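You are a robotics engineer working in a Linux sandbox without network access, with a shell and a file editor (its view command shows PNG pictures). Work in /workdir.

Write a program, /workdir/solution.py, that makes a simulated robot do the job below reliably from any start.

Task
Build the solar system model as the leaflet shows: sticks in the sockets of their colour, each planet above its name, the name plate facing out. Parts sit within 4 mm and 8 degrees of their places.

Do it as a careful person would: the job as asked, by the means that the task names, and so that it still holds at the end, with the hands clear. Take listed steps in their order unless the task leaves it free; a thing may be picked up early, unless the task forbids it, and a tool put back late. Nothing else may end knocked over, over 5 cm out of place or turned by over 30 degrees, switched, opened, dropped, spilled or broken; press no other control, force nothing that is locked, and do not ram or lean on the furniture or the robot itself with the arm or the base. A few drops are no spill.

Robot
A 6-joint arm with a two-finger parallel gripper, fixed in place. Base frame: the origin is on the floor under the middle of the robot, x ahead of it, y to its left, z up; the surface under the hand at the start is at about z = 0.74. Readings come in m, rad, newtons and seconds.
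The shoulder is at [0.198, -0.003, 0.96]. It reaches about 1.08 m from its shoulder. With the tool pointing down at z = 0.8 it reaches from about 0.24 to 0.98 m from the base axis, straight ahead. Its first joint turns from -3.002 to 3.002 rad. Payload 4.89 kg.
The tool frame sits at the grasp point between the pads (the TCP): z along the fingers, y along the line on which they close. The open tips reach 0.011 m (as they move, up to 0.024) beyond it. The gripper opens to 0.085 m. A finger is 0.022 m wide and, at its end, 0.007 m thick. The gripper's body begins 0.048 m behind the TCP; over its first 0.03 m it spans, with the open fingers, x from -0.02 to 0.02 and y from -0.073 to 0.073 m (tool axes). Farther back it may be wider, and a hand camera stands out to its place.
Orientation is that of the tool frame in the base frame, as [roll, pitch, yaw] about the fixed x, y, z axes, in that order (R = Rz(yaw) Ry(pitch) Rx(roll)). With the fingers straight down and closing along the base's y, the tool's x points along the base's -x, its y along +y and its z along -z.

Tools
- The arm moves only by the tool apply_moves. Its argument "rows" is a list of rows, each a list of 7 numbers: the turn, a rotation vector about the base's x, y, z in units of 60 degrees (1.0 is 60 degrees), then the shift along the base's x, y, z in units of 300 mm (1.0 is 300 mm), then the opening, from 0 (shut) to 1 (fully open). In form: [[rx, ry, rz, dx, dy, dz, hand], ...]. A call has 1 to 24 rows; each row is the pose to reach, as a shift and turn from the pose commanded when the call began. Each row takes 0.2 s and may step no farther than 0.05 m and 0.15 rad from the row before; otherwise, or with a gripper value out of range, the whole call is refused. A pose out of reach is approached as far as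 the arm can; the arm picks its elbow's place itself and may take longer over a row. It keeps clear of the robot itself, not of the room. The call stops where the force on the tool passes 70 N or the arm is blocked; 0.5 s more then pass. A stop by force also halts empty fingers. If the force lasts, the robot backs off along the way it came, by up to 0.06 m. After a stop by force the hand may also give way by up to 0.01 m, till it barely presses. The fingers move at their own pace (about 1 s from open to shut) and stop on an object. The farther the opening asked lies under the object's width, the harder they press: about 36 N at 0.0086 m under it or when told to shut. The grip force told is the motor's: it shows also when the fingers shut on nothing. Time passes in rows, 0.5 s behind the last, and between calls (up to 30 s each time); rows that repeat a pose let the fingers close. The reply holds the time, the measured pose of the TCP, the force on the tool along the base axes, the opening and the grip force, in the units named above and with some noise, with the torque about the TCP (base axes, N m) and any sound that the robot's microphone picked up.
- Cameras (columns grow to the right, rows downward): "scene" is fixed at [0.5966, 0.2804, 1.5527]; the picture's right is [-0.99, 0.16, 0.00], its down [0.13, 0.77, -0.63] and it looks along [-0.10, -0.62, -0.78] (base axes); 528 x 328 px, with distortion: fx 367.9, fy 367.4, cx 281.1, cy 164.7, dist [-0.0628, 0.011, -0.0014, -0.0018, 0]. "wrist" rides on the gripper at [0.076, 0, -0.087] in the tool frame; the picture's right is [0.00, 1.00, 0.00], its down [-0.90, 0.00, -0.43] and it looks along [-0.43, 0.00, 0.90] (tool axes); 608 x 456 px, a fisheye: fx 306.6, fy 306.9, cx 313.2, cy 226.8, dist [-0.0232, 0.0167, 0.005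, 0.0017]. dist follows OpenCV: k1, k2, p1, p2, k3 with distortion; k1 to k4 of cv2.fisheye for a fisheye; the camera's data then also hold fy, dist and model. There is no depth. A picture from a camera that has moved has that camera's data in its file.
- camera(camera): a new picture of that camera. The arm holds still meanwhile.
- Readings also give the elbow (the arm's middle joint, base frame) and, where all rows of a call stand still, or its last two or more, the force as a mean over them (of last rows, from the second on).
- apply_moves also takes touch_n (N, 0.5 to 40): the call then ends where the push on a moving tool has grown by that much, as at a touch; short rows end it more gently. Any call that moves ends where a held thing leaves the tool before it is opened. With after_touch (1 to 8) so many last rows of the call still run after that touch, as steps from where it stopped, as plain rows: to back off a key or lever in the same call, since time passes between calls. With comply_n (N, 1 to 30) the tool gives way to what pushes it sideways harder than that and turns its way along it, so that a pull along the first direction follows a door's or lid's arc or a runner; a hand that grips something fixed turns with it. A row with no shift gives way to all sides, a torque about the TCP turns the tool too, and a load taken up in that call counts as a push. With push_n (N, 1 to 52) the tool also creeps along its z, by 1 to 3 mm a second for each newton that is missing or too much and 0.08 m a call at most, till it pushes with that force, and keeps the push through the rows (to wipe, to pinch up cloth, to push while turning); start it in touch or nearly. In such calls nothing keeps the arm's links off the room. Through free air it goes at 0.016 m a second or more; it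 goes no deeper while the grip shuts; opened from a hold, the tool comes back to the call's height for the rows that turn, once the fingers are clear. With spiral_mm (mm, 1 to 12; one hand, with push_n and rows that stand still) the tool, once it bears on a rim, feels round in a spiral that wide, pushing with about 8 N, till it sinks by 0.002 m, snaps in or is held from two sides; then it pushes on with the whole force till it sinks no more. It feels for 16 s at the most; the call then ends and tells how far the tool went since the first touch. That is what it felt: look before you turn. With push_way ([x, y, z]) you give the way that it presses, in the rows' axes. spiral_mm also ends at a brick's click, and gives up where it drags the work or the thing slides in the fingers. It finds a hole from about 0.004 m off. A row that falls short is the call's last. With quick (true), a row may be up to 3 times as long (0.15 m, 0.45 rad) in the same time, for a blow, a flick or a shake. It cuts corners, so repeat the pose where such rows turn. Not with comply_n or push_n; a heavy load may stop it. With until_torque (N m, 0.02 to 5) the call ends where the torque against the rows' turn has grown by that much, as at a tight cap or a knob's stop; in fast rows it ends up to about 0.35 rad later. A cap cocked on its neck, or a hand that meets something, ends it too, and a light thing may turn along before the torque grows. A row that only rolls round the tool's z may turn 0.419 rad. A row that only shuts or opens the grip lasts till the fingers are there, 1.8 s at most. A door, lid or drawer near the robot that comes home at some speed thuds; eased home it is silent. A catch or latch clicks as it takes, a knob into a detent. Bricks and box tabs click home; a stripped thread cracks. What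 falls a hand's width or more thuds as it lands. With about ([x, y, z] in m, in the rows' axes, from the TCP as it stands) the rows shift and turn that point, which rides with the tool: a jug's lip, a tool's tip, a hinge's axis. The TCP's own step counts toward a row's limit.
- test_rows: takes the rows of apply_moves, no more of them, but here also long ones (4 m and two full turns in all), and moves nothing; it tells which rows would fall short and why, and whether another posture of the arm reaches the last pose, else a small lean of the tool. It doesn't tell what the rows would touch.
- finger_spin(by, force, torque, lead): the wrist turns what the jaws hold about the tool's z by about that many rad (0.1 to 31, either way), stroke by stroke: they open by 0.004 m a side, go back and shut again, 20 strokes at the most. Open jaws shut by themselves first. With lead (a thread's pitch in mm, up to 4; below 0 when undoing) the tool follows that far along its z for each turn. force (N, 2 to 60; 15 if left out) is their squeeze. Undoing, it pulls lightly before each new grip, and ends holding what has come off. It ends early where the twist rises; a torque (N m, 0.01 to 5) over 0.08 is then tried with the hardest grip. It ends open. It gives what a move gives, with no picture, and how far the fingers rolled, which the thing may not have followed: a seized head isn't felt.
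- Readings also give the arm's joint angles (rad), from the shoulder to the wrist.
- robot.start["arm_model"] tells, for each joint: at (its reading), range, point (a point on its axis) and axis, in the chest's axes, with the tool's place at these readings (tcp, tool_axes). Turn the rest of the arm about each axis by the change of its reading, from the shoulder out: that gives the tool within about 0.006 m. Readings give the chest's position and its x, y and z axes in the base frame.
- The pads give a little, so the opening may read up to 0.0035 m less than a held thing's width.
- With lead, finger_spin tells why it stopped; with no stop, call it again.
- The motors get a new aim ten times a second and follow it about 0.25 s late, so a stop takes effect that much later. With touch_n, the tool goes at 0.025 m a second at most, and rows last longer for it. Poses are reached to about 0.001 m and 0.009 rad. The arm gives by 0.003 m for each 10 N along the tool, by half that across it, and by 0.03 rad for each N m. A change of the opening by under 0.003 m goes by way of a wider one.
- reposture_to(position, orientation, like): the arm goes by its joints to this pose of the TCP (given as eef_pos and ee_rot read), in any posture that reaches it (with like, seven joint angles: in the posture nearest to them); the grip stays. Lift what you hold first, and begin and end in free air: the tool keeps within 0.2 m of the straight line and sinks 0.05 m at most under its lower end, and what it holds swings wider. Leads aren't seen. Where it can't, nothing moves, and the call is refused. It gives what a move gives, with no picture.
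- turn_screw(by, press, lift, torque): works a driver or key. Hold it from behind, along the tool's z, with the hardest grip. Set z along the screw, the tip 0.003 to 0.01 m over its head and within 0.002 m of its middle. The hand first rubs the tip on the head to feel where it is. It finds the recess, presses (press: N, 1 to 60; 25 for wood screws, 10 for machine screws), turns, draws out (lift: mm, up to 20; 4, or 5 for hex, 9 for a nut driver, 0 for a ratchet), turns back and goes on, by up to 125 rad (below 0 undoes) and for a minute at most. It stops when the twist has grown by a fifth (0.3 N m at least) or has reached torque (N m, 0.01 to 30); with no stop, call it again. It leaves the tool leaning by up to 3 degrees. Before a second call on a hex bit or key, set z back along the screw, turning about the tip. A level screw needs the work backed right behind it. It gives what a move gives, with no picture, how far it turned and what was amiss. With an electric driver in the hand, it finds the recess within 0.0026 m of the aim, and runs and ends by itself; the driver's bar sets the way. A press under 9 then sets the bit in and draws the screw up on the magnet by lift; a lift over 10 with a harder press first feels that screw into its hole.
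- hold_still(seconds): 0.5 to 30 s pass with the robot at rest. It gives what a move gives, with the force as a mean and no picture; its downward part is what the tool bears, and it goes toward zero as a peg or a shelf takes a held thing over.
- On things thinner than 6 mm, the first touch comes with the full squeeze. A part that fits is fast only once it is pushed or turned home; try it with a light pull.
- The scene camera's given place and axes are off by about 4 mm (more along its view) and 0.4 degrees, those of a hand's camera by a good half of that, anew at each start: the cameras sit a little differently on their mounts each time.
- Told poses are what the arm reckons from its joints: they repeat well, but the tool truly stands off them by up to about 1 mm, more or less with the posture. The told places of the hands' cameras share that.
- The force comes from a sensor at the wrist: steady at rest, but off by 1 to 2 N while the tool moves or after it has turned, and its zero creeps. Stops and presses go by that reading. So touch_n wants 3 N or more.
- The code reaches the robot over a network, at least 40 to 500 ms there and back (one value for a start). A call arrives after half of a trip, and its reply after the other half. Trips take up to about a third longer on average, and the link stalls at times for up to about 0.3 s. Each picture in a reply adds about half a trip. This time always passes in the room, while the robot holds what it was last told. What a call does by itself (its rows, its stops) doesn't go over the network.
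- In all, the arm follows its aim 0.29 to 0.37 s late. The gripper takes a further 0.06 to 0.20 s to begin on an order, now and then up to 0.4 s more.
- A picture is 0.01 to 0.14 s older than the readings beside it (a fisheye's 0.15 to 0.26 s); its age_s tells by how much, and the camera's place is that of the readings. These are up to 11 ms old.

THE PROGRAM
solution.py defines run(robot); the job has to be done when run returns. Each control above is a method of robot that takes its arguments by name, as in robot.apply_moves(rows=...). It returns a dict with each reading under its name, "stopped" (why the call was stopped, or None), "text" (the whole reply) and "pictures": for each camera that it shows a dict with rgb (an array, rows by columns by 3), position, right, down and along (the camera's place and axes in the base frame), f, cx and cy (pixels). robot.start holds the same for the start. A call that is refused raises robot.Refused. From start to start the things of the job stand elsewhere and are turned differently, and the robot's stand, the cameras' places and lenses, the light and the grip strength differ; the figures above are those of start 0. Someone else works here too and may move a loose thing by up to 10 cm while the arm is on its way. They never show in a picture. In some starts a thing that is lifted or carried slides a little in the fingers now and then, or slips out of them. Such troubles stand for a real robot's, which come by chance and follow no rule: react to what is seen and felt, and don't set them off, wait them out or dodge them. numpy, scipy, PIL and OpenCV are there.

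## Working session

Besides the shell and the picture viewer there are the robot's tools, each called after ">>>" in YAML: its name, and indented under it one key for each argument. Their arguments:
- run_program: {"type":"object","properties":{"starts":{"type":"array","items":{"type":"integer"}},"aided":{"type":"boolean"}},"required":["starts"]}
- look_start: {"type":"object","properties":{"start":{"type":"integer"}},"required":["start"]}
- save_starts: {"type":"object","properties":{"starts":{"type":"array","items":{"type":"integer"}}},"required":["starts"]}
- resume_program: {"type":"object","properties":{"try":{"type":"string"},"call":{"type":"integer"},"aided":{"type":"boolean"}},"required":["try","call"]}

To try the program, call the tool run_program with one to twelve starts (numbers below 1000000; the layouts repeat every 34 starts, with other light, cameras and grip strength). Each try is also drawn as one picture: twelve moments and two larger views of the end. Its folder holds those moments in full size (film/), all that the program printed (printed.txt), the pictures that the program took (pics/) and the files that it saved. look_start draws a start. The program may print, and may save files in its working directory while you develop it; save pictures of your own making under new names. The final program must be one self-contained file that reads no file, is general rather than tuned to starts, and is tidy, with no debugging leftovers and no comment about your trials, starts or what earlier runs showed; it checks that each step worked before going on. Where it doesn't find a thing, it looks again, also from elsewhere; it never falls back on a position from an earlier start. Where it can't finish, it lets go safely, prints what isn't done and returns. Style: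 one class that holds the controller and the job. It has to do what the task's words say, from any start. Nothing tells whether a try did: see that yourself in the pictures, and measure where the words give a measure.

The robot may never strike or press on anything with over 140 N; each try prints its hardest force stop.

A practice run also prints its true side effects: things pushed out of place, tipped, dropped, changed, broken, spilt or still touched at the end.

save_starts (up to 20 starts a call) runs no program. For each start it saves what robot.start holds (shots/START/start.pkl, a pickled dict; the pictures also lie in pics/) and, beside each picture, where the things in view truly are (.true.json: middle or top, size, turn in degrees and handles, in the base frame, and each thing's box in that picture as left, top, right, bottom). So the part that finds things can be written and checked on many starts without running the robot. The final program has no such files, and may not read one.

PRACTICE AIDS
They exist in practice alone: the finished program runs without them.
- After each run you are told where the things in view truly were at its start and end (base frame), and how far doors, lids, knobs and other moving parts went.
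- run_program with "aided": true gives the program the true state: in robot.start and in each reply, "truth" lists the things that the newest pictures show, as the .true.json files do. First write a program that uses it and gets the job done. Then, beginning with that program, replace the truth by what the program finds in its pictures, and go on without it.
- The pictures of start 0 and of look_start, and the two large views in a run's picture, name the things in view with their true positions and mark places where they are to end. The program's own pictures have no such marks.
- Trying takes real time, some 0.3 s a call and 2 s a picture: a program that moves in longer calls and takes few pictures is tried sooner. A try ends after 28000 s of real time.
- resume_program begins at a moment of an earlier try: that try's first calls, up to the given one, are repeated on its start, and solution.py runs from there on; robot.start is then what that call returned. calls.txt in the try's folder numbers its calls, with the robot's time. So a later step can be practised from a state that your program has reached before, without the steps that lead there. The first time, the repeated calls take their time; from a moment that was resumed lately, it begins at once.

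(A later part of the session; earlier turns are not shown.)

```bash
cd /workdir && cat src/70_hand.py
```

```text
    # ------------------------------------------------------------------ taking hold

    @staticmethod
    def grip_spots(part, axes):
        """Points of a part to have between the pads, each with how far the finger tips may pass it. The first is the usual one."""
        along, _, axis = axes.T
        if part.kind == "stick":
            others = np.arange(part.half - 0.003, -0.001, -0.008) if abs(axis[2]) < 0.9 else []
            return [(part.centre + rise * axis, min(0.018, 2 * part.half - 0.04)) for rise in (part.half - 0.015, *others)]
        if part.kind == "plate":
            return [(part.centre + shift, 0.005) for shift in ((part.half - 0.007) * axis, 0, 0.022 * along, -0.022 * along)]
        return [(part.centre - COLLAR_DROP * axis * (part.name == "Saturn"), 0.012 if part.kind == "ball" else 0.006)]

    def gripping_boxes(self, width, gap):
        """The room that the hand takes while it shuts from this gap to this width."""
        return np.vstack([self.hand_boxes(width), self.hand_boxes(gap)[:8]])

    def grip_sides(self, part, axes):
        """The headings from which the pads meet a part squarely, each with the part's width there."""
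        def across(direction, width):
            heading = np.arctan2(direction[1], direction[0]) + np.pi / 2
            return [(heading, width), (heading - np.pi, width)] if abs(direction[2]) < 0.3 else []

        if part.kind == "plate":
            return [side for direction, width in zip(axes.T, PLATE) for side in across(direction, width)]
        width = 2 * (COLLAR_RADIUS if part.name == "Saturn" else part.radius)
        headings = np.arctan2(axes[1, 2], axes[0, 2]) + np.radians(np.arange(0, 360, 15))
        any_side = part.kind == "ball" and part.name != "Saturn"
        sides = [(heading, width) for heading in headings if any_side or abs(axes[:, 2] @ self.spin(heading)[:, 1]) < 0.15]
        return sides + (across(axes[:, 2], 2 * part.half) if part.kind == "stick" and part.half < 0.037 else [])

    def ends_of_grip(self, part, inner, tips, usual):
        """What can be done with a part whose axes in the hand are these: rows of (cost, upward, direct).

        Upward is the direction in the hand that will point up, and direct means straight to the part's place.
        Tips are the corners of a finger tip, from the part's centre. Only the usual grip serves to stand a part up."""
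        def lean(upward):
            pitch = np.arctan2(-upward[0], -upward[2])
            return abs(pitch) if PITCHES[0] - 0.03 < pitch < PITCHES[-1] + 0.03 and abs(upward[1]) < 0.3 else np.inf

        axis = inner[:, 2]
        if part.kind != "ball" or part.axes[2, 2] > 0.999:
            ends = [(lean(axis), axis, True), (4 + lean(axis), axis, False)] if usual else []
            if part.kind == "stick":
                flat = self.unit(np.cross(axis, [0, 1, 0]) if abs(axis[1]) < 0.3 else tips[2])
                ends += [(9 + 3 * lean(side), side, False) for side in (flat, -flat)]
            elif part.kind == "plate":
                ends += [(9 + 3 * lean(face), face, False) for face in (inner[:, 1], -inner[:, 1])]
            return [end for end in ends if end[0] < np.inf]
        pitches = np.linspace(PITCHES[0], PITCHES[-1], 96)
        upwards = np.column_stack([-np.sin(pitches), 0 * pitches, -np.cos(pitches)])
        tilts = np.arccos(np.clip(upwards @ axis, -1, 1))
        costs = np.where(tilts < 0.6 * np.arcsin(FLAT_RADIUS / part.radius), 8 * tilts, 3 + 4 * tilts + 5 * (tilts < 1.3))
        costs += 0.5 * np.abs(pitches) + 99 * ((upwards @ tips[:2].T).min(1) < 0.0012 - part.radius)
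        return [(costs.min(), upwards[costs.argmin()], False)]

    def grips(self, part):
        """The ways to take hold of a part, as options."""
        options = []
        for axes in [part.axes] + [part.axes * [1, -1, -1]] * (part.kind in ("stick", "ring")):
            for heading, width in self.grip_sides(part, axes):
                boxes = {gap: self.gripping_boxes(width, gap) for gap in (width + 0.012, width + 0.006)}
                for number, (spot, deepest) in enumerate(self.grip_spots(part, axes)):
                    spot = spot - self.spin(heading)[:, 1] * ((spot - part.centre) @ self.spin(heading)[:, 1])
                    for pitch in PITCHES[::2] if number else PITCHES:
                        tool = self.downward(heading, pitch)
                        for depth, penalty in self.grip_depths(part, spot, deepest, pitch):
                            position = spot - (self.finger_reach(width) - depth) * tool[:, 2]
                            tips = (spot - part.centre) @ tool + [(-PAD_HALF, 0, depth), (PAD_HALF, 0, depth)]
                            for cost, upward, direct in self.ends_of_grip(part, tool.T @ axes, np.vstack([tips, tool[2]]), not number):
                                held = Bag(part=part, centre=(part.centre - position) @ tool, axes=tool.T @ axes, width=width,
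                                           spot=(spot - position) @ tool, upward=upward, direct=direct)
                                cost += abs(pitch) + penalty + 0.5 * (width > 0.06) + 10 * np.linalg.norm(spot - part.centre) * bool(number)
                                options += [Bag(position=position, axes=tool, boxes=boxes[gap], gap=gap, held=held, cost=cost + 0.7 * rank)
                                            for rank, gap in enumerate(boxes)]
        return options

    def grip_depths(self, part, spot, deepest, pitch):
        """How far the finger tips may pass the gripped point without meeting the ground: rows of (depth, cost)."""
        most = min(deepest, (spot[2] - self.ground(spot) - 0.0012 - PAD_HALF * abs(np.sin(pitch))) / np.cos(pitch))
        if most > 0.005:
            return [(most, 0.0), (0.004, 0.8)] + [((most + 0.004) / 2, 0.3)] * int(most > 0.01)
        return [(most, 0.0)] if most > 0.0035 or part.kind != "ball" else []

    def usable_grips(self, part, grips):
        """The grips, best first, that clear the table and let the hand get to the part's place too."""
        spheres = self.obstacles(part.name)
        for grip in self.ranked(grips, spheres):
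            if self.headroom(grip.position, grip.axes, grip.boxes) > 0.001:
                if not grip.held.direct or next(self.ranked(self.seat_options(grip.held), spheres), None):
                    yield grip

    def level_axes(self):
        """The tool's axes with its lean taken out."""
        return self.swing(self.axes[:, 2], -UP) @ self.axes

    def measure_below(self, part):
        """Measures the part under the open hand. Gives it as it lies now, or None if it is not where it was."""
        view = self.look()
        turn = (1e-3,) * 3 if part.kind == "ball" else (0.01, 0.01, 0.03)
        fitted = self.fit_part(part, [view], (0.003, 0.003, 0.0002), turn, 0.006)
        shift = np.linalg.norm(fitted.centre - part.centre)
        self.note("  hover", fitted.centre, fitted.centre - part.centre, fitted.axes[:, 2], fitted.share, fitted.contrast)
        if not self.is_seen(fitted) or shift > 0.003:
            return None
        return self.fit_part(part, part.views + [view] * 2, (0.002,) * 3, turn, 0.002) if part.views and shift < 0.002 else fitted

    def reach_down(self, position, axes, to_ground):
        """Lowers the open hand to a grip; for a thin part, until the finger tips feel the ground. Tells whether it got there."""
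        self.slide(np.append(position[:2], self.position[2]), axes)
        if self.slide(position + 0.004 * to_ground * UP, axes, step=0.005, touch_n=6) and to_ground:
            if not self.slide(position - 0.003 * UP, axes, step=0.0007, touch_n=3):
                self.note("  ground", self.position - position, self.reading["wrist_force"])
                self.slide(self.position + 0.0004 * UP, axes)
        self.note("  at grip", self.position - position, self.reading["wrist_force"])
        return self.position[2] < position[2] + 0.002

    def pick(self, part):
        """Takes hold of a part and lifts it clear. Tells whether it is in the hand."""
        grip = self.go_over(self.usable_grips(part, self.grips(part)), 0.034 + (part.radius if part.kind == "ball" else 0.018))
        if grip is None:
            return False
        self.note("grip", part.name, grip.position, self.lean_and_heading(grip.position, grip.axes), "room", grip.room, "gap", grip.gap, "direct", grip.held.direct, grip.held.upward)
        fitted = self.measure_below(part)
        if fitted is None:
            return False
        change = fitted.axes @ part.axes.T
        spot = grip.position + grip.axes @ grip.held.spot
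        position = grip.position + fitted.centre + change @ (spot - part.centre) - spot
        axes = self.spin(self.turn_vector(change)[2]) @ grip.axes
        inner = axes.T @ change @ grip.axes @ grip.held.axes
        part.centre, part.axes = fitted.centre, fitted.axes
        if self.reach_down(position, axes, spot[2] - self.ground(spot) < 0.007):
            self.set_opening(0)
            self.note("  shut", self.reading["finger_gap"], self.reading["wrist_force"])
            if max(grip.held.width - 0.004, 0.002) < self.reading["finger_gap"] < grip.held.width + 0.002:
                self.held = self.squared(self.altered(grip.held, centre=(part.centre - self.position) @ self.axes, axes=inner))
            else:
                self.set_opening(grip.gap)
        part.views, part.kept = [], False
        self.slide(self.position + 0.025 * UP, step=0.008)
        return self.still_holding()

    def squared(self, held):
        """How a part sits once the pads have centred it and turned it flat against them."""
        if held.part.kind != "ball":
            lever = (held.centre - held.spot) @ held.axes
            if held.part.kind == "plate":
                normal = held.axes[:, np.abs(held.axes[1]).argmax()]
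                held.axes = self.swing(normal, np.sign(normal[1]) * np.array([0, 1.0, 0])) @ held.axes
            else:
                held.axes = self.swing(held.axes[:, 2], self.unit(held.axes[:, 2] * [1, 0, 1])) @ held.axes
            held.centre = held.spot + held.axes @ lever
        held.centre[1] = 0.0
        return held

    def in_hand(self):
        """The held part, with its pose brought up to date."""
        part = self.held.part
        part.centre, part.axes = self.position + self.axes @ self.held.centre, self.axes @ self.held.axes
        return part

    def still_holding(self):
        if self.held is not None and self.reading["finger_gap"] < max(self.held.width - 0.006, 0.0015):
            self.note("lost", self.in_hand().name, self.position)
            self.lose()
        return self.held is not None

    def lose(self):
        """Notes that the held part has left the hand, to lie somewhere under it."""
        part = self.in_hand()
        part.centre[2] = self.ground(part.centre) + part.radius
        self.held = None

    def measure_held(self, view):
        """Measures how the held part sits between the fingers now. Tells whether it was seen there."""
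        part, held = self.in_hand(), self.held
        turn = (1e-3,) * 3 if part.kind == "ball" else (0.008, 0.02, 0.005)
        pivot = self.position + self.axes @ held.spot
        near, far = (self.fit_part(part, [view], (0.0005, 0.0006, reach), turn, reach, self.level_axes(), pivot) for reach in (0.003, 0.012))
        fitted = far if far.share > near.share + 0.12 else near
        self.note("  held", (fitted.centre - part.centre) @ self.axes, self.turn_vector(fitted.axes @ part.axes.T) @ self.axes, fitted.share, fitted.contrast)
        if fitted.share + fitted.contrast < 0.65:
            return False
        held.centre, held.axes = (fitted.centre - self.position) @ self.axes, self.axes.T @ fitted.axes
        return True

    # ------------------------------------------------------------------ putting down

    def support(self, part):
        """The part that this one rests on in the model; None for the base."""
        kind = dict(ball="stick", ring="ball").get(part.kind)
        return next((other for other in self.parts if other.kind == kind and other.seat == part.seat), None)

    def seat(self, part):
        """Where a part belongs, and how far it sinks from where it may first touch."""
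        base, under = self.things["base"], self.support(part)
        if part.kind == "stick":
            return self.place_in(base, self.socket_spot(part.seat, SOCKET_FLOOR_Z + part.half)), RIM_Z - SOCKET_FLOOR_Z
        if part.kind == "plate":
            return self.place_in(base, [0, SLOT_Y, SOCKET_FLOOR_Z + part.half]), SLOT_Z - SOCKET_FLOOR_Z
        if part.kind == "ring":
            return under.centre, 0.012
        depth = BALLS[part.name][2]
        return under.centre + under.half * under.axes[:, 2] + (part.half - depth) * UP, depth

    def carrying_pose(self, held, centre, axes):
        """The tool's pose nearest to these axes that has the held part upright at this place."""
        if held.part.kind == "plate":
            axes = self.spin(self.things["base"][2]) @ held.axes.T
        else:
            axes = self.swing(axes @ held.axes[:, 2], UP) @ axes
        return centre - axes @ held.centre, axes

    def seat_options(self, held):
        centre = self.seat(held.part)[0]
        boxes = self.gripping_boxes(held.width, held.width + 0.008)
        headings = [0] if held.part.kind == "plate" else np.radians(np.arange(0, 360, 15))
        pitch = np.arctan2(-held.axes[0, 2], -held.axes[2, 2])
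        poses = [self.carrying_pose(held, centre, self.downward(heading, pitch)) for heading in headings]
        return [Bag(position=position, axes=axes, gap=0, boxes=boxes, cost=0) for position, axes in poses]

    def measure_support(self, part, view):
        """Measures the base and what the part is to rest on. Tells whether they are where they were."""
        fit = self.fit([view], lambda x, eye: self.thing_outline("base", x, eye), self.things["base"],
                       [0.002, 0.002, 0.01, 0.0001], 0.003, self.part_spheres(self.in_hand()))
        self.note("  base", fit.values - self.things["base"], fit.share)
        under = self.support(part)
        if under is None:
            if fit.share > 0.5:
                self.move_thing("base", fit.values)
            return fit.share > 0.5
        fitted = self.fit_seated(under, [view])
        self.note("  support", fitted.centre - under.centre, fitted.axes[:, 2], fitted.share, fitted.contrast)
        if self.is_seen(fitted):
            under.centre, under.axes = fitted.centre, fitted.axes
        return self.is_seen(fitted)

    def fit_seated(self, part, views):
        """Fits a part that sits in the model, where a stick may lean a little in its socket."""
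        if part.kind == "stick":
            return self.fit_part(part, views, (0.0007, 0.0007, 0.0002), (0.02, 0.02, 1e-3), pivot=part.centre - part.half * part.axes[:, 2])
        return self.fit_part(part, views, (0.002, 0.002, 0.0005), (1e-3,) * 3 if part.kind == "ball" else (0.03,) * 3)

    def press_home(self, position, axes, entry):
        """Lowers the held part into its place, trying beside it where it meets a rim. Tells whether it went in."""
        for aim in position + TRIALS @ self.level_axes()[:, :2].T:
            self.slide(np.append(aim[:2], self.position[2]), axes, step=0.005, rest=1)
            if self.position[2] > aim[2] + entry + 0.008:
                self.slide(aim + (entry + 0.003) * UP, axes, step=0.005, touch_n=5)
            self.note("  over", self.position - position - entry * UP, self.turn_vector(self.axes @ axes.T))
            self.slide(aim - 0.004 * UP, axes, step=0.002, touch_n=4)
            self.note("  touch", self.position - position, self.reading["wrist_force"])
            before, left = np.inf, self.position[2] - position[2]
            while self.still_holding() and 0.0015 < left < before - 0.0015:
                self.follow([(self.position, self.axes)], rest=6, push_n=8, push_way=[0, 0, -1])
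                self.note("  push", self.position - position, self.reading["wrist_force"])
                before, left = left, self.position[2] - position[2]
            if not self.still_holding():
                return False
            if left < entry - 0.004:
                self.slide(self.position + 0.0005 * UP)
                return True
            self.slide(self.position + 0.005 * UP, axes)
        return False

    def let_go(self):
        """Opens the hand a little and lifts it off the part."""
        part, width = self.in_hand(), self.held.width
        self.held = None
        self.set_opening(width + 0.008)
        top = self.part_spheres(part)[:, 2:].sum(1).max()
        self.slide(np.append(self.position[:2], max(top + 0.05, self.position[2] + 0.02)), step=0.012, rest=2)

    def insert(self, part):
        """Puts the held part in its place and lets go. Tells whether that was done."""
        for _ in range(2):
            entry = self.seat(part)[1]
            rise = entry + 0.022 + dict(stick=0.5 * part.half + part.radius, ball=part.radius, ring=0.01, plate=0)[part.kind]
            option = self.go_over(self.ranked(self.seat_options(self.held), self.obstacles()), rise)
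            if option is None or not self.still_holding():
                return False
            self.note("seat", part.name, option.position, self.lean_and_heading(option.position, option.axes), "room", option.room)
            view = self.look()
            if not self.measure_held(view):
                return False
            if self.measure_support(part, view):
                position, axes = self.carrying_pose(self.held, self.seat(part)[0], self.axes)
                if self.press_home(position, axes, entry):
                    self.let_go()
                    part.centre, part.axes = self.seat(part)[0], self.spin(self.things["base"][2])
                    return True
                self.slide(position + rise * UP, axes, step=0.01)
            else:
                self.look_again()
            if not self.still_holding():
                return False
        return False

    def free_spots(self):
        """Places on the bare table with room all round, near the hand and well within reach."""
        places = self.plane(self.things["table"], 30, 0.02, TABLE_Z).reshape(-1, 3)
        places = places[self.inside("table", places) > 0.08]
        spheres = np.vstack([self.part_spheres(part) for part in self.parts if part.centre is not None and part is not self.held.part])
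        room = (np.linalg.norm(places[:, None, :2] - spheres[:, :2], axis=2) - spheres[:, 3]).min(1)
        for name in self.things.keys() - {"table"}:
            room = np.minimum(room, -self.inside(name, places) + 0.025 * (name in ("rack", "tray")))
        reach = np.linalg.norm(places[:, :2] - self.arm.hub[:2], axis=1)
        cost = (30 * np.maximum(0.09 - room, 0) + 10 * np.maximum(np.abs(reach - 0.58) - 0.17, 0) + 100 * (room < 0.05)
                + 1.5 * np.linalg.norm(places[:, :2] - self.position[:2], axis=1))
        spots = []
        for _ in range(5):
            spots.append((places[cost.argmin()], cost.min()))
            cost[np.linalg.norm(places - spots[-1][0], axis=1) < 0.06] = np.inf
        return spots

    def leaves_handy(self, option):
        """Whether the held part, if let go at this pose, can be taken again nearly as well as with nothing around it."""
        part = self.altered(self.held.part, centre=option.position + option.axes @ self.held.centre, axes=option.axes @ self.held.axes)
        if part.kind == "ball":
            part.axes = self.settled(part, part.axes[:, 2])
        grips = self.grips(part)
        least = min((grip.cost for grip in grips), default=0)
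        return any(self.usable_grips(part, [grip for grip in grips if grip.cost < least + 0.6]))

    def set_down(self, upward):
        """Stands the held part on a free place of the table, with this direction in the hand pointing up."""
        held, options = self.held, []
        tool = self.downward(0, np.arctan2(-upward[0], -upward[2]))
        tool = self.swing(tool @ upward, UP) @ tool
        boxes = self.gripping_boxes(held.width, held.width + 0.008)
        posed = self.altered(held.part, centre=np.zeros(3), axes=tool @ held.axes)
        height = (self.part_spheres(posed)[:, 2:] @ [-1, 1]).max()
        for spot, cost in self.free_spots():
            for heading in np.radians(np.arange(0, 360, 20)):
                axes = self.spin(heading) @ tool
                options.append(Bag(position=spot + height * UP - axes @ held.centre, axes=axes, gap=0, boxes=boxes, cost=cost))
        options = list(islice(self.ranked(options, self.obstacles(), 0.005, 0.03), 60))
        option = self.go_over(filter(self.leaves_handy, options), 0.02) or self.held and self.go_over(options, 0.02)
        if option is None:
            return False
        self.note("set down", held.part.name, option.position, self.lean_and_heading(option.position, option.axes), option.room)
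        lowest = option.position - min(0.006, self.headroom(option.position, option.axes, boxes) - 0.001) * UP
        if self.slide(lowest + 0.01 * UP, step=0.004, touch_n=4):
            self.slide(lowest, step=0.001, touch_n=3)
        self.note("  down", self.position - option.position, self.reading["wrist_force"])
        if self.still_holding():
            self.let_go()
        return True
```

```bash
cd /workdir && cat dev.py devsol.py ed.py fin.py lg.sh; ls
```

```text
import sys,os,time,pickle; sys.path.insert(0,'/workdir')
import numpy as np
from core import *
np.set_printoptions(precision=4,suppress=True,linewidth=200)
def fmt(w):
    if isinstance(w,(float,np.floating)): return f'{w:.4f}'
    return str(w)
class DevB(ModelBuilder):
    def __init__(s,robot):
        s.nv=0; s.t0=time.time(); os.makedirs('views',exist_ok=True); s.logf=open('log.txt','w'); super().__init__(robot)
    def note(s,*w): print(f"[{s.reading['clock']:.0f}s v{s.nv-1}]",*map(fmt,w),file=s.logf,flush=True)
    def make_view(s,picture,on_hand):
        v=super().make_view(picture,on_hand); v.id=s.nv
        rd={k:x for k,x in s.reading.items() if k not in('pictures',)}
        pickle.dump(dict(picture=picture,on_hand=on_hand,reading=rd,mount=s.mount,tint=s.tint,things=s.things,parts=s.parts,held=s.held),open(f'views/{s.nv}.pkl','wb')); s.nv+=1
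        return v
    def follow(s,poses,rest=0,**o):
        ok=super().follow(poses,rest,**o)
        known=('clock','eef_pos','ee_rot','wrist_force','moment','finger_gap','gripper_force','joint angles','elbow','joints allow','chest','mean force')
        ex=[l[:150] for l in s.reading['text'].split('\n') if not l.startswith(known) and 'as much as was asked' not in l]
        if ex: s.note('   reply',ex)
        return ok
    def reachable(s,poses):
        ok=super().reachable(poses)
        if not ok: s.note('   unreachable',poses[-1][0])
        return ok
class Off(ModelBuilder):
    """offline replay"""
    def __init__(s,run,k=None):
        s.run=run; st=pickle.load(open('/workdir/shots/0/start.pkl','rb')); super().__init__(Bag(start=st)); s.quiet=False
        if k is not None: s.state(k)
    def note(s,*w):
        if not s.quiet: print(*map(fmt,w))
    def raw(s,k): return pickle.load(open(f'/workdir/runs/{s.run}/views/{k}.pkl','rb'))
    def state(s,k):
        d=s.raw(k); s.mount,s.tint,s.things,s.parts,s.held,s.reading=d['mount'],d['tint'],d['things'],d['parts'],d['held'],d['reading']
    def view(s,k):
        d=s.raw(k); old=s.reading; s.reading=d['reading']; v=s.make_view(d['picture'],d['on_hand']); v.id=k; s.reading=old; return v
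    def count(s): return len(os.listdir(f'/workdir/runs/{s.run}/views'))
    def draw(s,v,pts=(),scale=1,crop=None,mask=False):
        im=v.lens['rgb'][...,::-1].copy()
        if mask: im[v.free<0.5]=im[v.free<0.5]//2+np.array([90,0,0],'uint8')
        im=cv2.resize(im,None,fx=scale,fy=scale,interpolation=cv2.INTER_CUBIC)
        for P in pts:
            if P.shape[1]>6: P=P[P[:,6]>0]
            for u in s.project(v,P[:,:3]): cv2.circle(im,tuple(np.clip(np.round((u+.5)*scale-.5),-99,9999).astype(int)),1 if scale>1.4 else 0,(255,0,255),-1)
        if crop is not None:
            c,w=crop; u=(s.project(v,np.array(c))+.5)*scale; im=cv2.getRectSubPix(im,(w,w),tuple(map(float,u)))
        return im
def truth_lines(t):
    return [f"{x['name']} {np.array(x['centre'])} tilt {x.get('tilt')} yaw {x.get('yaw')} z {x.get('foot_top_z')}" for x in t]
class Abort(BaseException): pass
class DevT(DevB):
    """also logs the truth nearest to the part in work"""
    cur=None; only=None; cap=1500; partcap=300; stop=True; tp=None
    def go(s,**k):
        vars(s).update(k)
        try: s.build()
        except Abort as e: print('ABORT',e); s.note('ABORT',e)
    def follow(s,*a,**k):
        if time.time()-s.t0>s.cap: raise Abort('cap')
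        if s.tp and time.time()-s.tp>s.partcap: raise Abort('part cap')
        return super().follow(*a,**k)
    def install(s,part):
        if s.only is not None and not any(o==part.name or o==part.kind or (o==part.seat and part.kind!='ring') for o in s.only): return
        s.cur=part; s.tp=time.time(); s.note('=== install',part.name); super().install(part); s.note('=== end',part.name,part.done,'real',round(time.time()-s.t0)); s.tp=None
        if s.stop and not part.done: raise Abort('failed '+part.name)
    def look(s,camera='wrist'):
        r=s.robot.camera(camera=camera); v=s.make_view(r['pictures'][camera],camera=='wrist'); t=r.get('truth')
        if t and s.cur is not None and s.cur.centre is not None:
            c=s.position+s.axes@s.held.centre if s.held else s.cur.centre
            k=min(t,key=lambda x:np.linalg.norm(np.array(x['centre'])-c))
            if np.linalg.norm(np.array(k['centre'])-c)<0.02 and str(k)!=getattr(s,'lastt',0): s.note('      truth',truth_lines([k])[0]); s.lastt=str(k)
        return v
import re
NAMES=dict(grey='Mercury',red='Mars',cream='Venus',blue='Earth',brown='Jupiter',yellow='Saturn',teal='Uranus')
def surveyed(run):
    """offline state right after the survey, with the overview"""
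    o=Off(run); L=open(f'/workdir/runs/{run}/log.txt').read()
    m=re.search(r'v(\d+)\] calibrate \[(.*?)\] (\S+) \[(.*?)\]',L); o.state(int(m.group(1))); vals=np.array(m.group(2).split(),float)
    o.things['base'],o.mount=vals[:4],vals[4:]; o.tint=np.array(m.group(4).split(),'f4')
    k=int(re.search(r'v(\d+)\] find rack',L).group(1)); views=[o.view(j) for j in range(k-4,k+1)]
    for n in ('rack','tray'): o.things[n]=o.fit_thing(n,views,o.things[n],0.004).values
    o.parts=o.list_parts(); return o,views
def sets():
    import glob
    out=[]
    for f in sorted(glob.glob('/workdir/runs/013_*/log.txt')):
        for m in re.finditer(r'SET (\w+) (\d+) (\d+) (\w+)',open(f).read()):
            out.append((f.split('/')[-2],m.group(1),int(m.group(2)),int(m.group(3)),None if m.group(4)=='None' else int(m.group(4))))
    return out
def allsets():
    return sets()+[('010_start0',n,a,b+1,0) for n,a,b in (('Mars',124,128),('Mercury',132,136),('Earth',140,144),('Saturn',234,238),('Jupiter',352,356),('Neptune',370,374),('Uranus',492,495),('Sun',849,853))]+[('011_start0','Saturn',53,58,0)]
import sys; sys.path.insert(0,'/workdir')
from dev import *
def run(robot):
    DevT(robot).go(cap=2400, partcap=600, stop=False)
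def sub(f,a,b,n=1):
    p='/workdir/src/'+f if not f.startswith('/') else f; s=open(p).read()
    assert s.count(a)>=1,(f,a)
    assert n==0 or s.count(a)==n,(f,a,s.count(a))
    open(p,'w').write(s.replace(a,b))
def method(f,name,new):
    """replace a whole method"""
    import re
    p='/workdir/src/'+f; s=open(p).read()
    m=re.search(r'(    @\w+\n)?    def '+name+r'\(.*?(?=\n\n+    (?:def |@|# ---|# Out)|\n*\Z)',s,re.S)
    assert m,name
    open(p,'w').write(s[:m.start()]+new.strip('\n')+s[m.end():])
"""core.py -> self-contained final program without the notes"""
import re,sys
s=open('/workdir/core.py').read()
s=re.sub(r'\n\n    def note\(self, \*what\):\n        pass\n?','\n',s)
s=re.sub(r'\n *self\.note\(.*','',s)
s=re.sub(r'\n{3,}(    [#@d])',r'\n\n\1',s)
s=re.sub(r'([^\n])\n(    # -----)',r'\1\n\n\2',s)
compile(s,'solution.py','exec'); open(sys.argv[1] if len(sys.argv)>1 else '/workdir/solution.py','w').write(s)
print(len(s.split('\n')),'lines; longest',max(map(len,s.split('\n'))))
#!/bin/bash
# short log view
grep -v "\] find \|candidate\|marks\|unreachable\|at grip\|  base \|  over \|hover" runs/$1/log.txt | cut -c1-${2:-165}
__pycache__
cal0.npy
core.py
dev.py
devlib.py
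devsol.py
e1.py
ed.py
fin.py
final_test.py
geo.py
lg.sh
mk.sh
pics
runs
shots
solution.py
src
start0
t1.py
t10.py
t11.py
t12.py
t13.py
t2.py
t3.py
t4.py
t5.py
t6.py
t7.py
t8.py
t9.py
v
vw.py
```

```bash
cd /workdir && ./lg.sh 018_start1 200 | grep -n -B6 -A28 "lost" | head -120
```

```text
1-[46s v13] calibrate [ 0.5287 -0.3651  3.9037  0.0004 -0.0005  0.0014 -0.0006 -0.0005 -0.007  -0.0003] 0.9252 [-0.068  -0.1097]
2-[46s v13] === install red stick of Mars
3-[53s v13] grip red stick of Mars [ 0.6665 -0.1742  0.7976] (array([0., 0., 0.]), np.float64(-3.1415926535897936)) room 0.0067 gap 0.0200 direct True [ 0.  0. -1.]
4-[53s v14]       truth red stick [ 0.668 -0.175  0.773] tilt 0 yaw -132.0 z [0.748, 0.798]
5-[58s v14]   shut 0.0079 [0.8, -0.5, 0.2]
6-[65s v14]    reply ['heard: thud', 'stopped in row 21: the held thing left the tool; the commanded pose is now the measured one']
7:[65s v14] lost red stick of Mars [ 0.4554 -0.3332  0.8794]
8-[111s v29] === end red stick of Mars False real 95
9-[111s v29] === install red stick of Mercury
10-[119s v29] grip red stick of Mercury [ 0.6738 -0.2481  0.7974] (array([0., 0., 0.]), np.float64(-1.5707963267948968)) room 0.0067 gap 0.0200 direct True [ 0.  0. -1.]
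11-[119s v30]       truth red stick [ 0.675 -0.249  0.773] tilt 0 yaw -132.0 z [0.748, 0.798]
12-[124s v30]   shut 0.0079 [0.0, 0.3, 0.4]
13-[129s v30] seat red stick of Mercury [ 0.5087 -0.3147  0.8079] (array([ 0.0001, -0.    ,  0.    ]), np.float64(-1.570796326794897)) room 0.0046
14-[129s v31]       truth red stick [ 0.509 -0.315  0.842] tilt 1 yaw -132.0 z [0.817, 0.867]
15-[129s v31]   held [-0.0002 -0.     -0.0002] [-0.0007 -0.0102  0.    ] 0.9286 0.0447
16-[136s v31]   touch [ 0.0002 -0.0002  0.    ] [-0.2, 0.2, 0.4]
17-[140s v32]       truth red stick [ 0.51  -0.315  0.783] tilt 0 yaw -132.0 z [0.758, 0.808]
18-[140s v32] check red stick of Mercury [-0.0005  0.0003 -0.    ] [-0.0019  0.0062  1.    ] 0.5429 0.2885
19-[140s v32] === end red stick of Mercury True real 119
20-[140s v32] === install yellow stick of Earth
21-[144s v32] grip yellow stick of Earth [ 0.7338 -0.1     0.8094] (array([0., 0., 0.]), np.float64(-1.5707963267948968)) room 0.0131 gap 0.0200 direct True [ 0.  0. -1.]
22-[144s v33]       truth yellow stick [ 0.736 -0.101  0.783] tilt 0 yaw -132.0 z [0.748, 0.818]
23-[150s v33]   shut 0.0079 [-0.3, 0.3, 0.0]
24-[157s v33] seat yellow stick of Earth [ 0.5943 -0.3405  0.8205] (array([-0.0005,  0.    ,  0.    ]), np.float64(-1.5707963267948966)) room 0.0172
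25-[157s v34]       truth yellow stick [ 0.594 -0.341  0.858] tilt 0 yaw -132.0 z [0.823, 0.893]
26-[157s v34]   held [ 0.0002  0.     -0.0019] [0.0003 0.0093 0.    ] 0.8868 0.2239
27-[162s v34]   touch [0.0001 0.0007 0.0186] [0.7, 0.7, -0.9]
28-[164s v34]   push [0.0001 0.0005 0.0058] [1.3, 2.8, 1.1]
29-[166s v34]   push [0.0002 0.0004 0.0012] [-0.9, 2.4, 6.8]
30-[171s v35]       truth yellow stick [ 0.595 -0.341  0.793] tilt 0 yaw -132.0 z [0.758, 0.828]
31-[171s v35] check yellow stick of Earth [ 0.0001 -0.0001  0.    ] [ 0.0007 -0.0016  1.    ] 0.8500 0.6217
32-[171s v35] === end yellow stick of Earth True real 144
33-[171s v35] === install yellow stick of Venus
34-[180s v35] grip yellow stick of Venus [ 0.7409 -0.174   0.8094] (array([0., 0., 0.]), np.float64(1.5707963267948966)) room 0.0104 gap 0.0200 direct True [ 0.  0. -1.]
35-[180s v36]       truth yellow stick [ 0.743 -0.175  0.783] tilt 0 yaw -132.0 z [0.748, 0.818]
--
54-[230s v41] === end green stick of Saturn True real 197
55-[230s v41] === install green stick of Jupiter
56-[234s v41] grip green stick of Jupiter [ 0.7745 -0.1369  0.8294] (array([0., 0., 0.]), np.float64(1.5707963267948966)) room 0.0117 gap 0.0200 direct True [ 0.  0. -1.]
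57-[234s v42]       truth green stick [ 0.776 -0.138  0.793] tilt 0 yaw -132.0 z [0.748, 0.838]
58-[240s v42]   shut 0.0079 [0.2, -0.2, -0.4]
59-[245s v42]    reply ['heard: thud', 'stopped in row 17: the held thing left the tool; the commanded pose is now the measured one']
60:[245s v42] lost green stick of Jupiter [ 0.6378 -0.3372  0.9686]
61-[269s v48]   refit green stick of Jupiter 1 [ 0.683  -0.2813  0.7529] [ 0.6335  0.7736 -0.0151] False 0.6019 0.3961
62-[277s v49]   refit green stick of Jupiter 2 [ 0.6831 -0.2792  0.7562] [ 0.6474  0.7608 -0.0441] False 0.5102 0.3450
63-[280s v50]   refit green stick of Jupiter 3 [ 0.682  -0.281   0.7553] [ 0.6668  0.7303 -0.1484] True 0.5648 0.3973
64-[306s v56]   refit green stick of Jupiter 1 [ 0.682  -0.2821  0.7533] [ 0.6347  0.7723 -0.0267] False 0.7477 0.4049
65-[314s v57]   refit green stick of Jupiter 2 [ 0.6816 -0.281   0.7565] [ 0.6508  0.7572 -0.0562] False 0.4905 0.3496
66-[337s v63]       truth green stick [ 0.667 -0.299  0.759] tilt 81 yaw 134.0 z [0.747, 0.77]
67-[337s v63]   refit green stick of Jupiter 1 [ 0.6687 -0.3025  0.747 ] [ 0.6279  0.7783 -0.0056] False 0.8497 0.6316
68-[343s v64]   refit green stick of Jupiter 2 [ 0.6678 -0.3003  0.7527] [ 0.628   0.7779 -0.0207] False 0.6792 0.4698
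69-[353s v65]   refit green stick of Jupiter 3 [ 0.6667 -0.2985  0.7575] [ 0.6506  0.7535 -0.0943] True 0.6031 0.4243
70-[381s v71]   refit green stick of Jupiter 1 [ 0.6777 -0.2861  0.7534] [ 0.6631  0.7484 -0.016 ] False 0.5660 0.4565
71-[389s v72]   refit green stick of Jupiter 2 [ 0.6741 -0.2892  0.7588] [ 0.669   0.7418 -0.0476] False 0.5320 0.4625
72-[392s v73]   refit green stick of Jupiter 3 [ 0.6728 -0.291   0.7572] [ 0.6717  0.7261 -0.1468] True 0.6508 0.4892
73-[418s v79]   refit green stick of Jupiter 1 [ 0.6815 -0.2824  0.7536] [ 0.6323  0.7746 -0.0163] False 0.7468 0.4155
74-[426s v80]   refit green stick of Jupiter 2 [ 0.6809 -0.2813  0.7567] [ 0.6386  0.7687 -0.0358] False 0.5697 0.3352
75-[430s v81]   refit green stick of Jupiter 3 [ 0.6814 -0.2817  0.7553] [ 0.6676  0.7294 -0.1493] True 0.6884 0.3842
76-[455s v87]   refit green stick of Jupiter 1 [ 0.6524 -0.3131  0.7614] [ 0.6897  0.724  -0.0119] False 0.6755 0.4645
77-[464s v88]   refit green stick of Jupiter 2 [ 0.6536 -0.312   0.762 ] [ 0.6817  0.7307 -0.0361] False 0.5591 0.4377
78-[468s v89]   refit green stick of Jupiter 3 [ 0.6537 -0.3115  0.7616] [ 0.6635  0.7319 -0.1553] True 0.5923 0.4939
79-[468s v89] === end green stick of Jupiter False real 386
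80-[468s v89] === install blue stick of Neptune
81-[472s v89] grip blue stick of Neptune [ 0.7    -0.1372  0.8494] (array([0., 0., 0.]), np.float64(2.0943951023931953)) room 0.0400 gap 0.0200 direct True [ 0.  0. -1.]
82-[472s v90]       truth blue stick [ 0.702 -0.138  0.803] tilt 0 yaw -132.0 z [0.748, 0.858]
83-[478s v90]   shut 0.0079 [0.2, -0.5, 0.6]
84-[484s v90] seat blue stick of Neptune [ 0.6357 -0.4126  0.8595] (array([-0.0013, -0.0008,  0.    ]), np.float64(2.0943951023931953)) room 0.0400
85-[484s v91]       truth blue stick [ 0.635 -0.413  0.887] tilt 0 yaw -158.0 z [0.832, 0.942]
86-[484s v91]   held [-0.      0.0005 -0.0005] [-0.0009 -0.001  -0.    ] 0.9706 0.4289
87-[492s v91]   touch [ 0.0006 -0.0004 -0.0003] [-0.1, -0.3, 0.0]
88-[496s v92]       truth blue stick [ 0.636 -0.413  0.813] tilt 0 yaw -158.0 z [0.758, 0.868]
```

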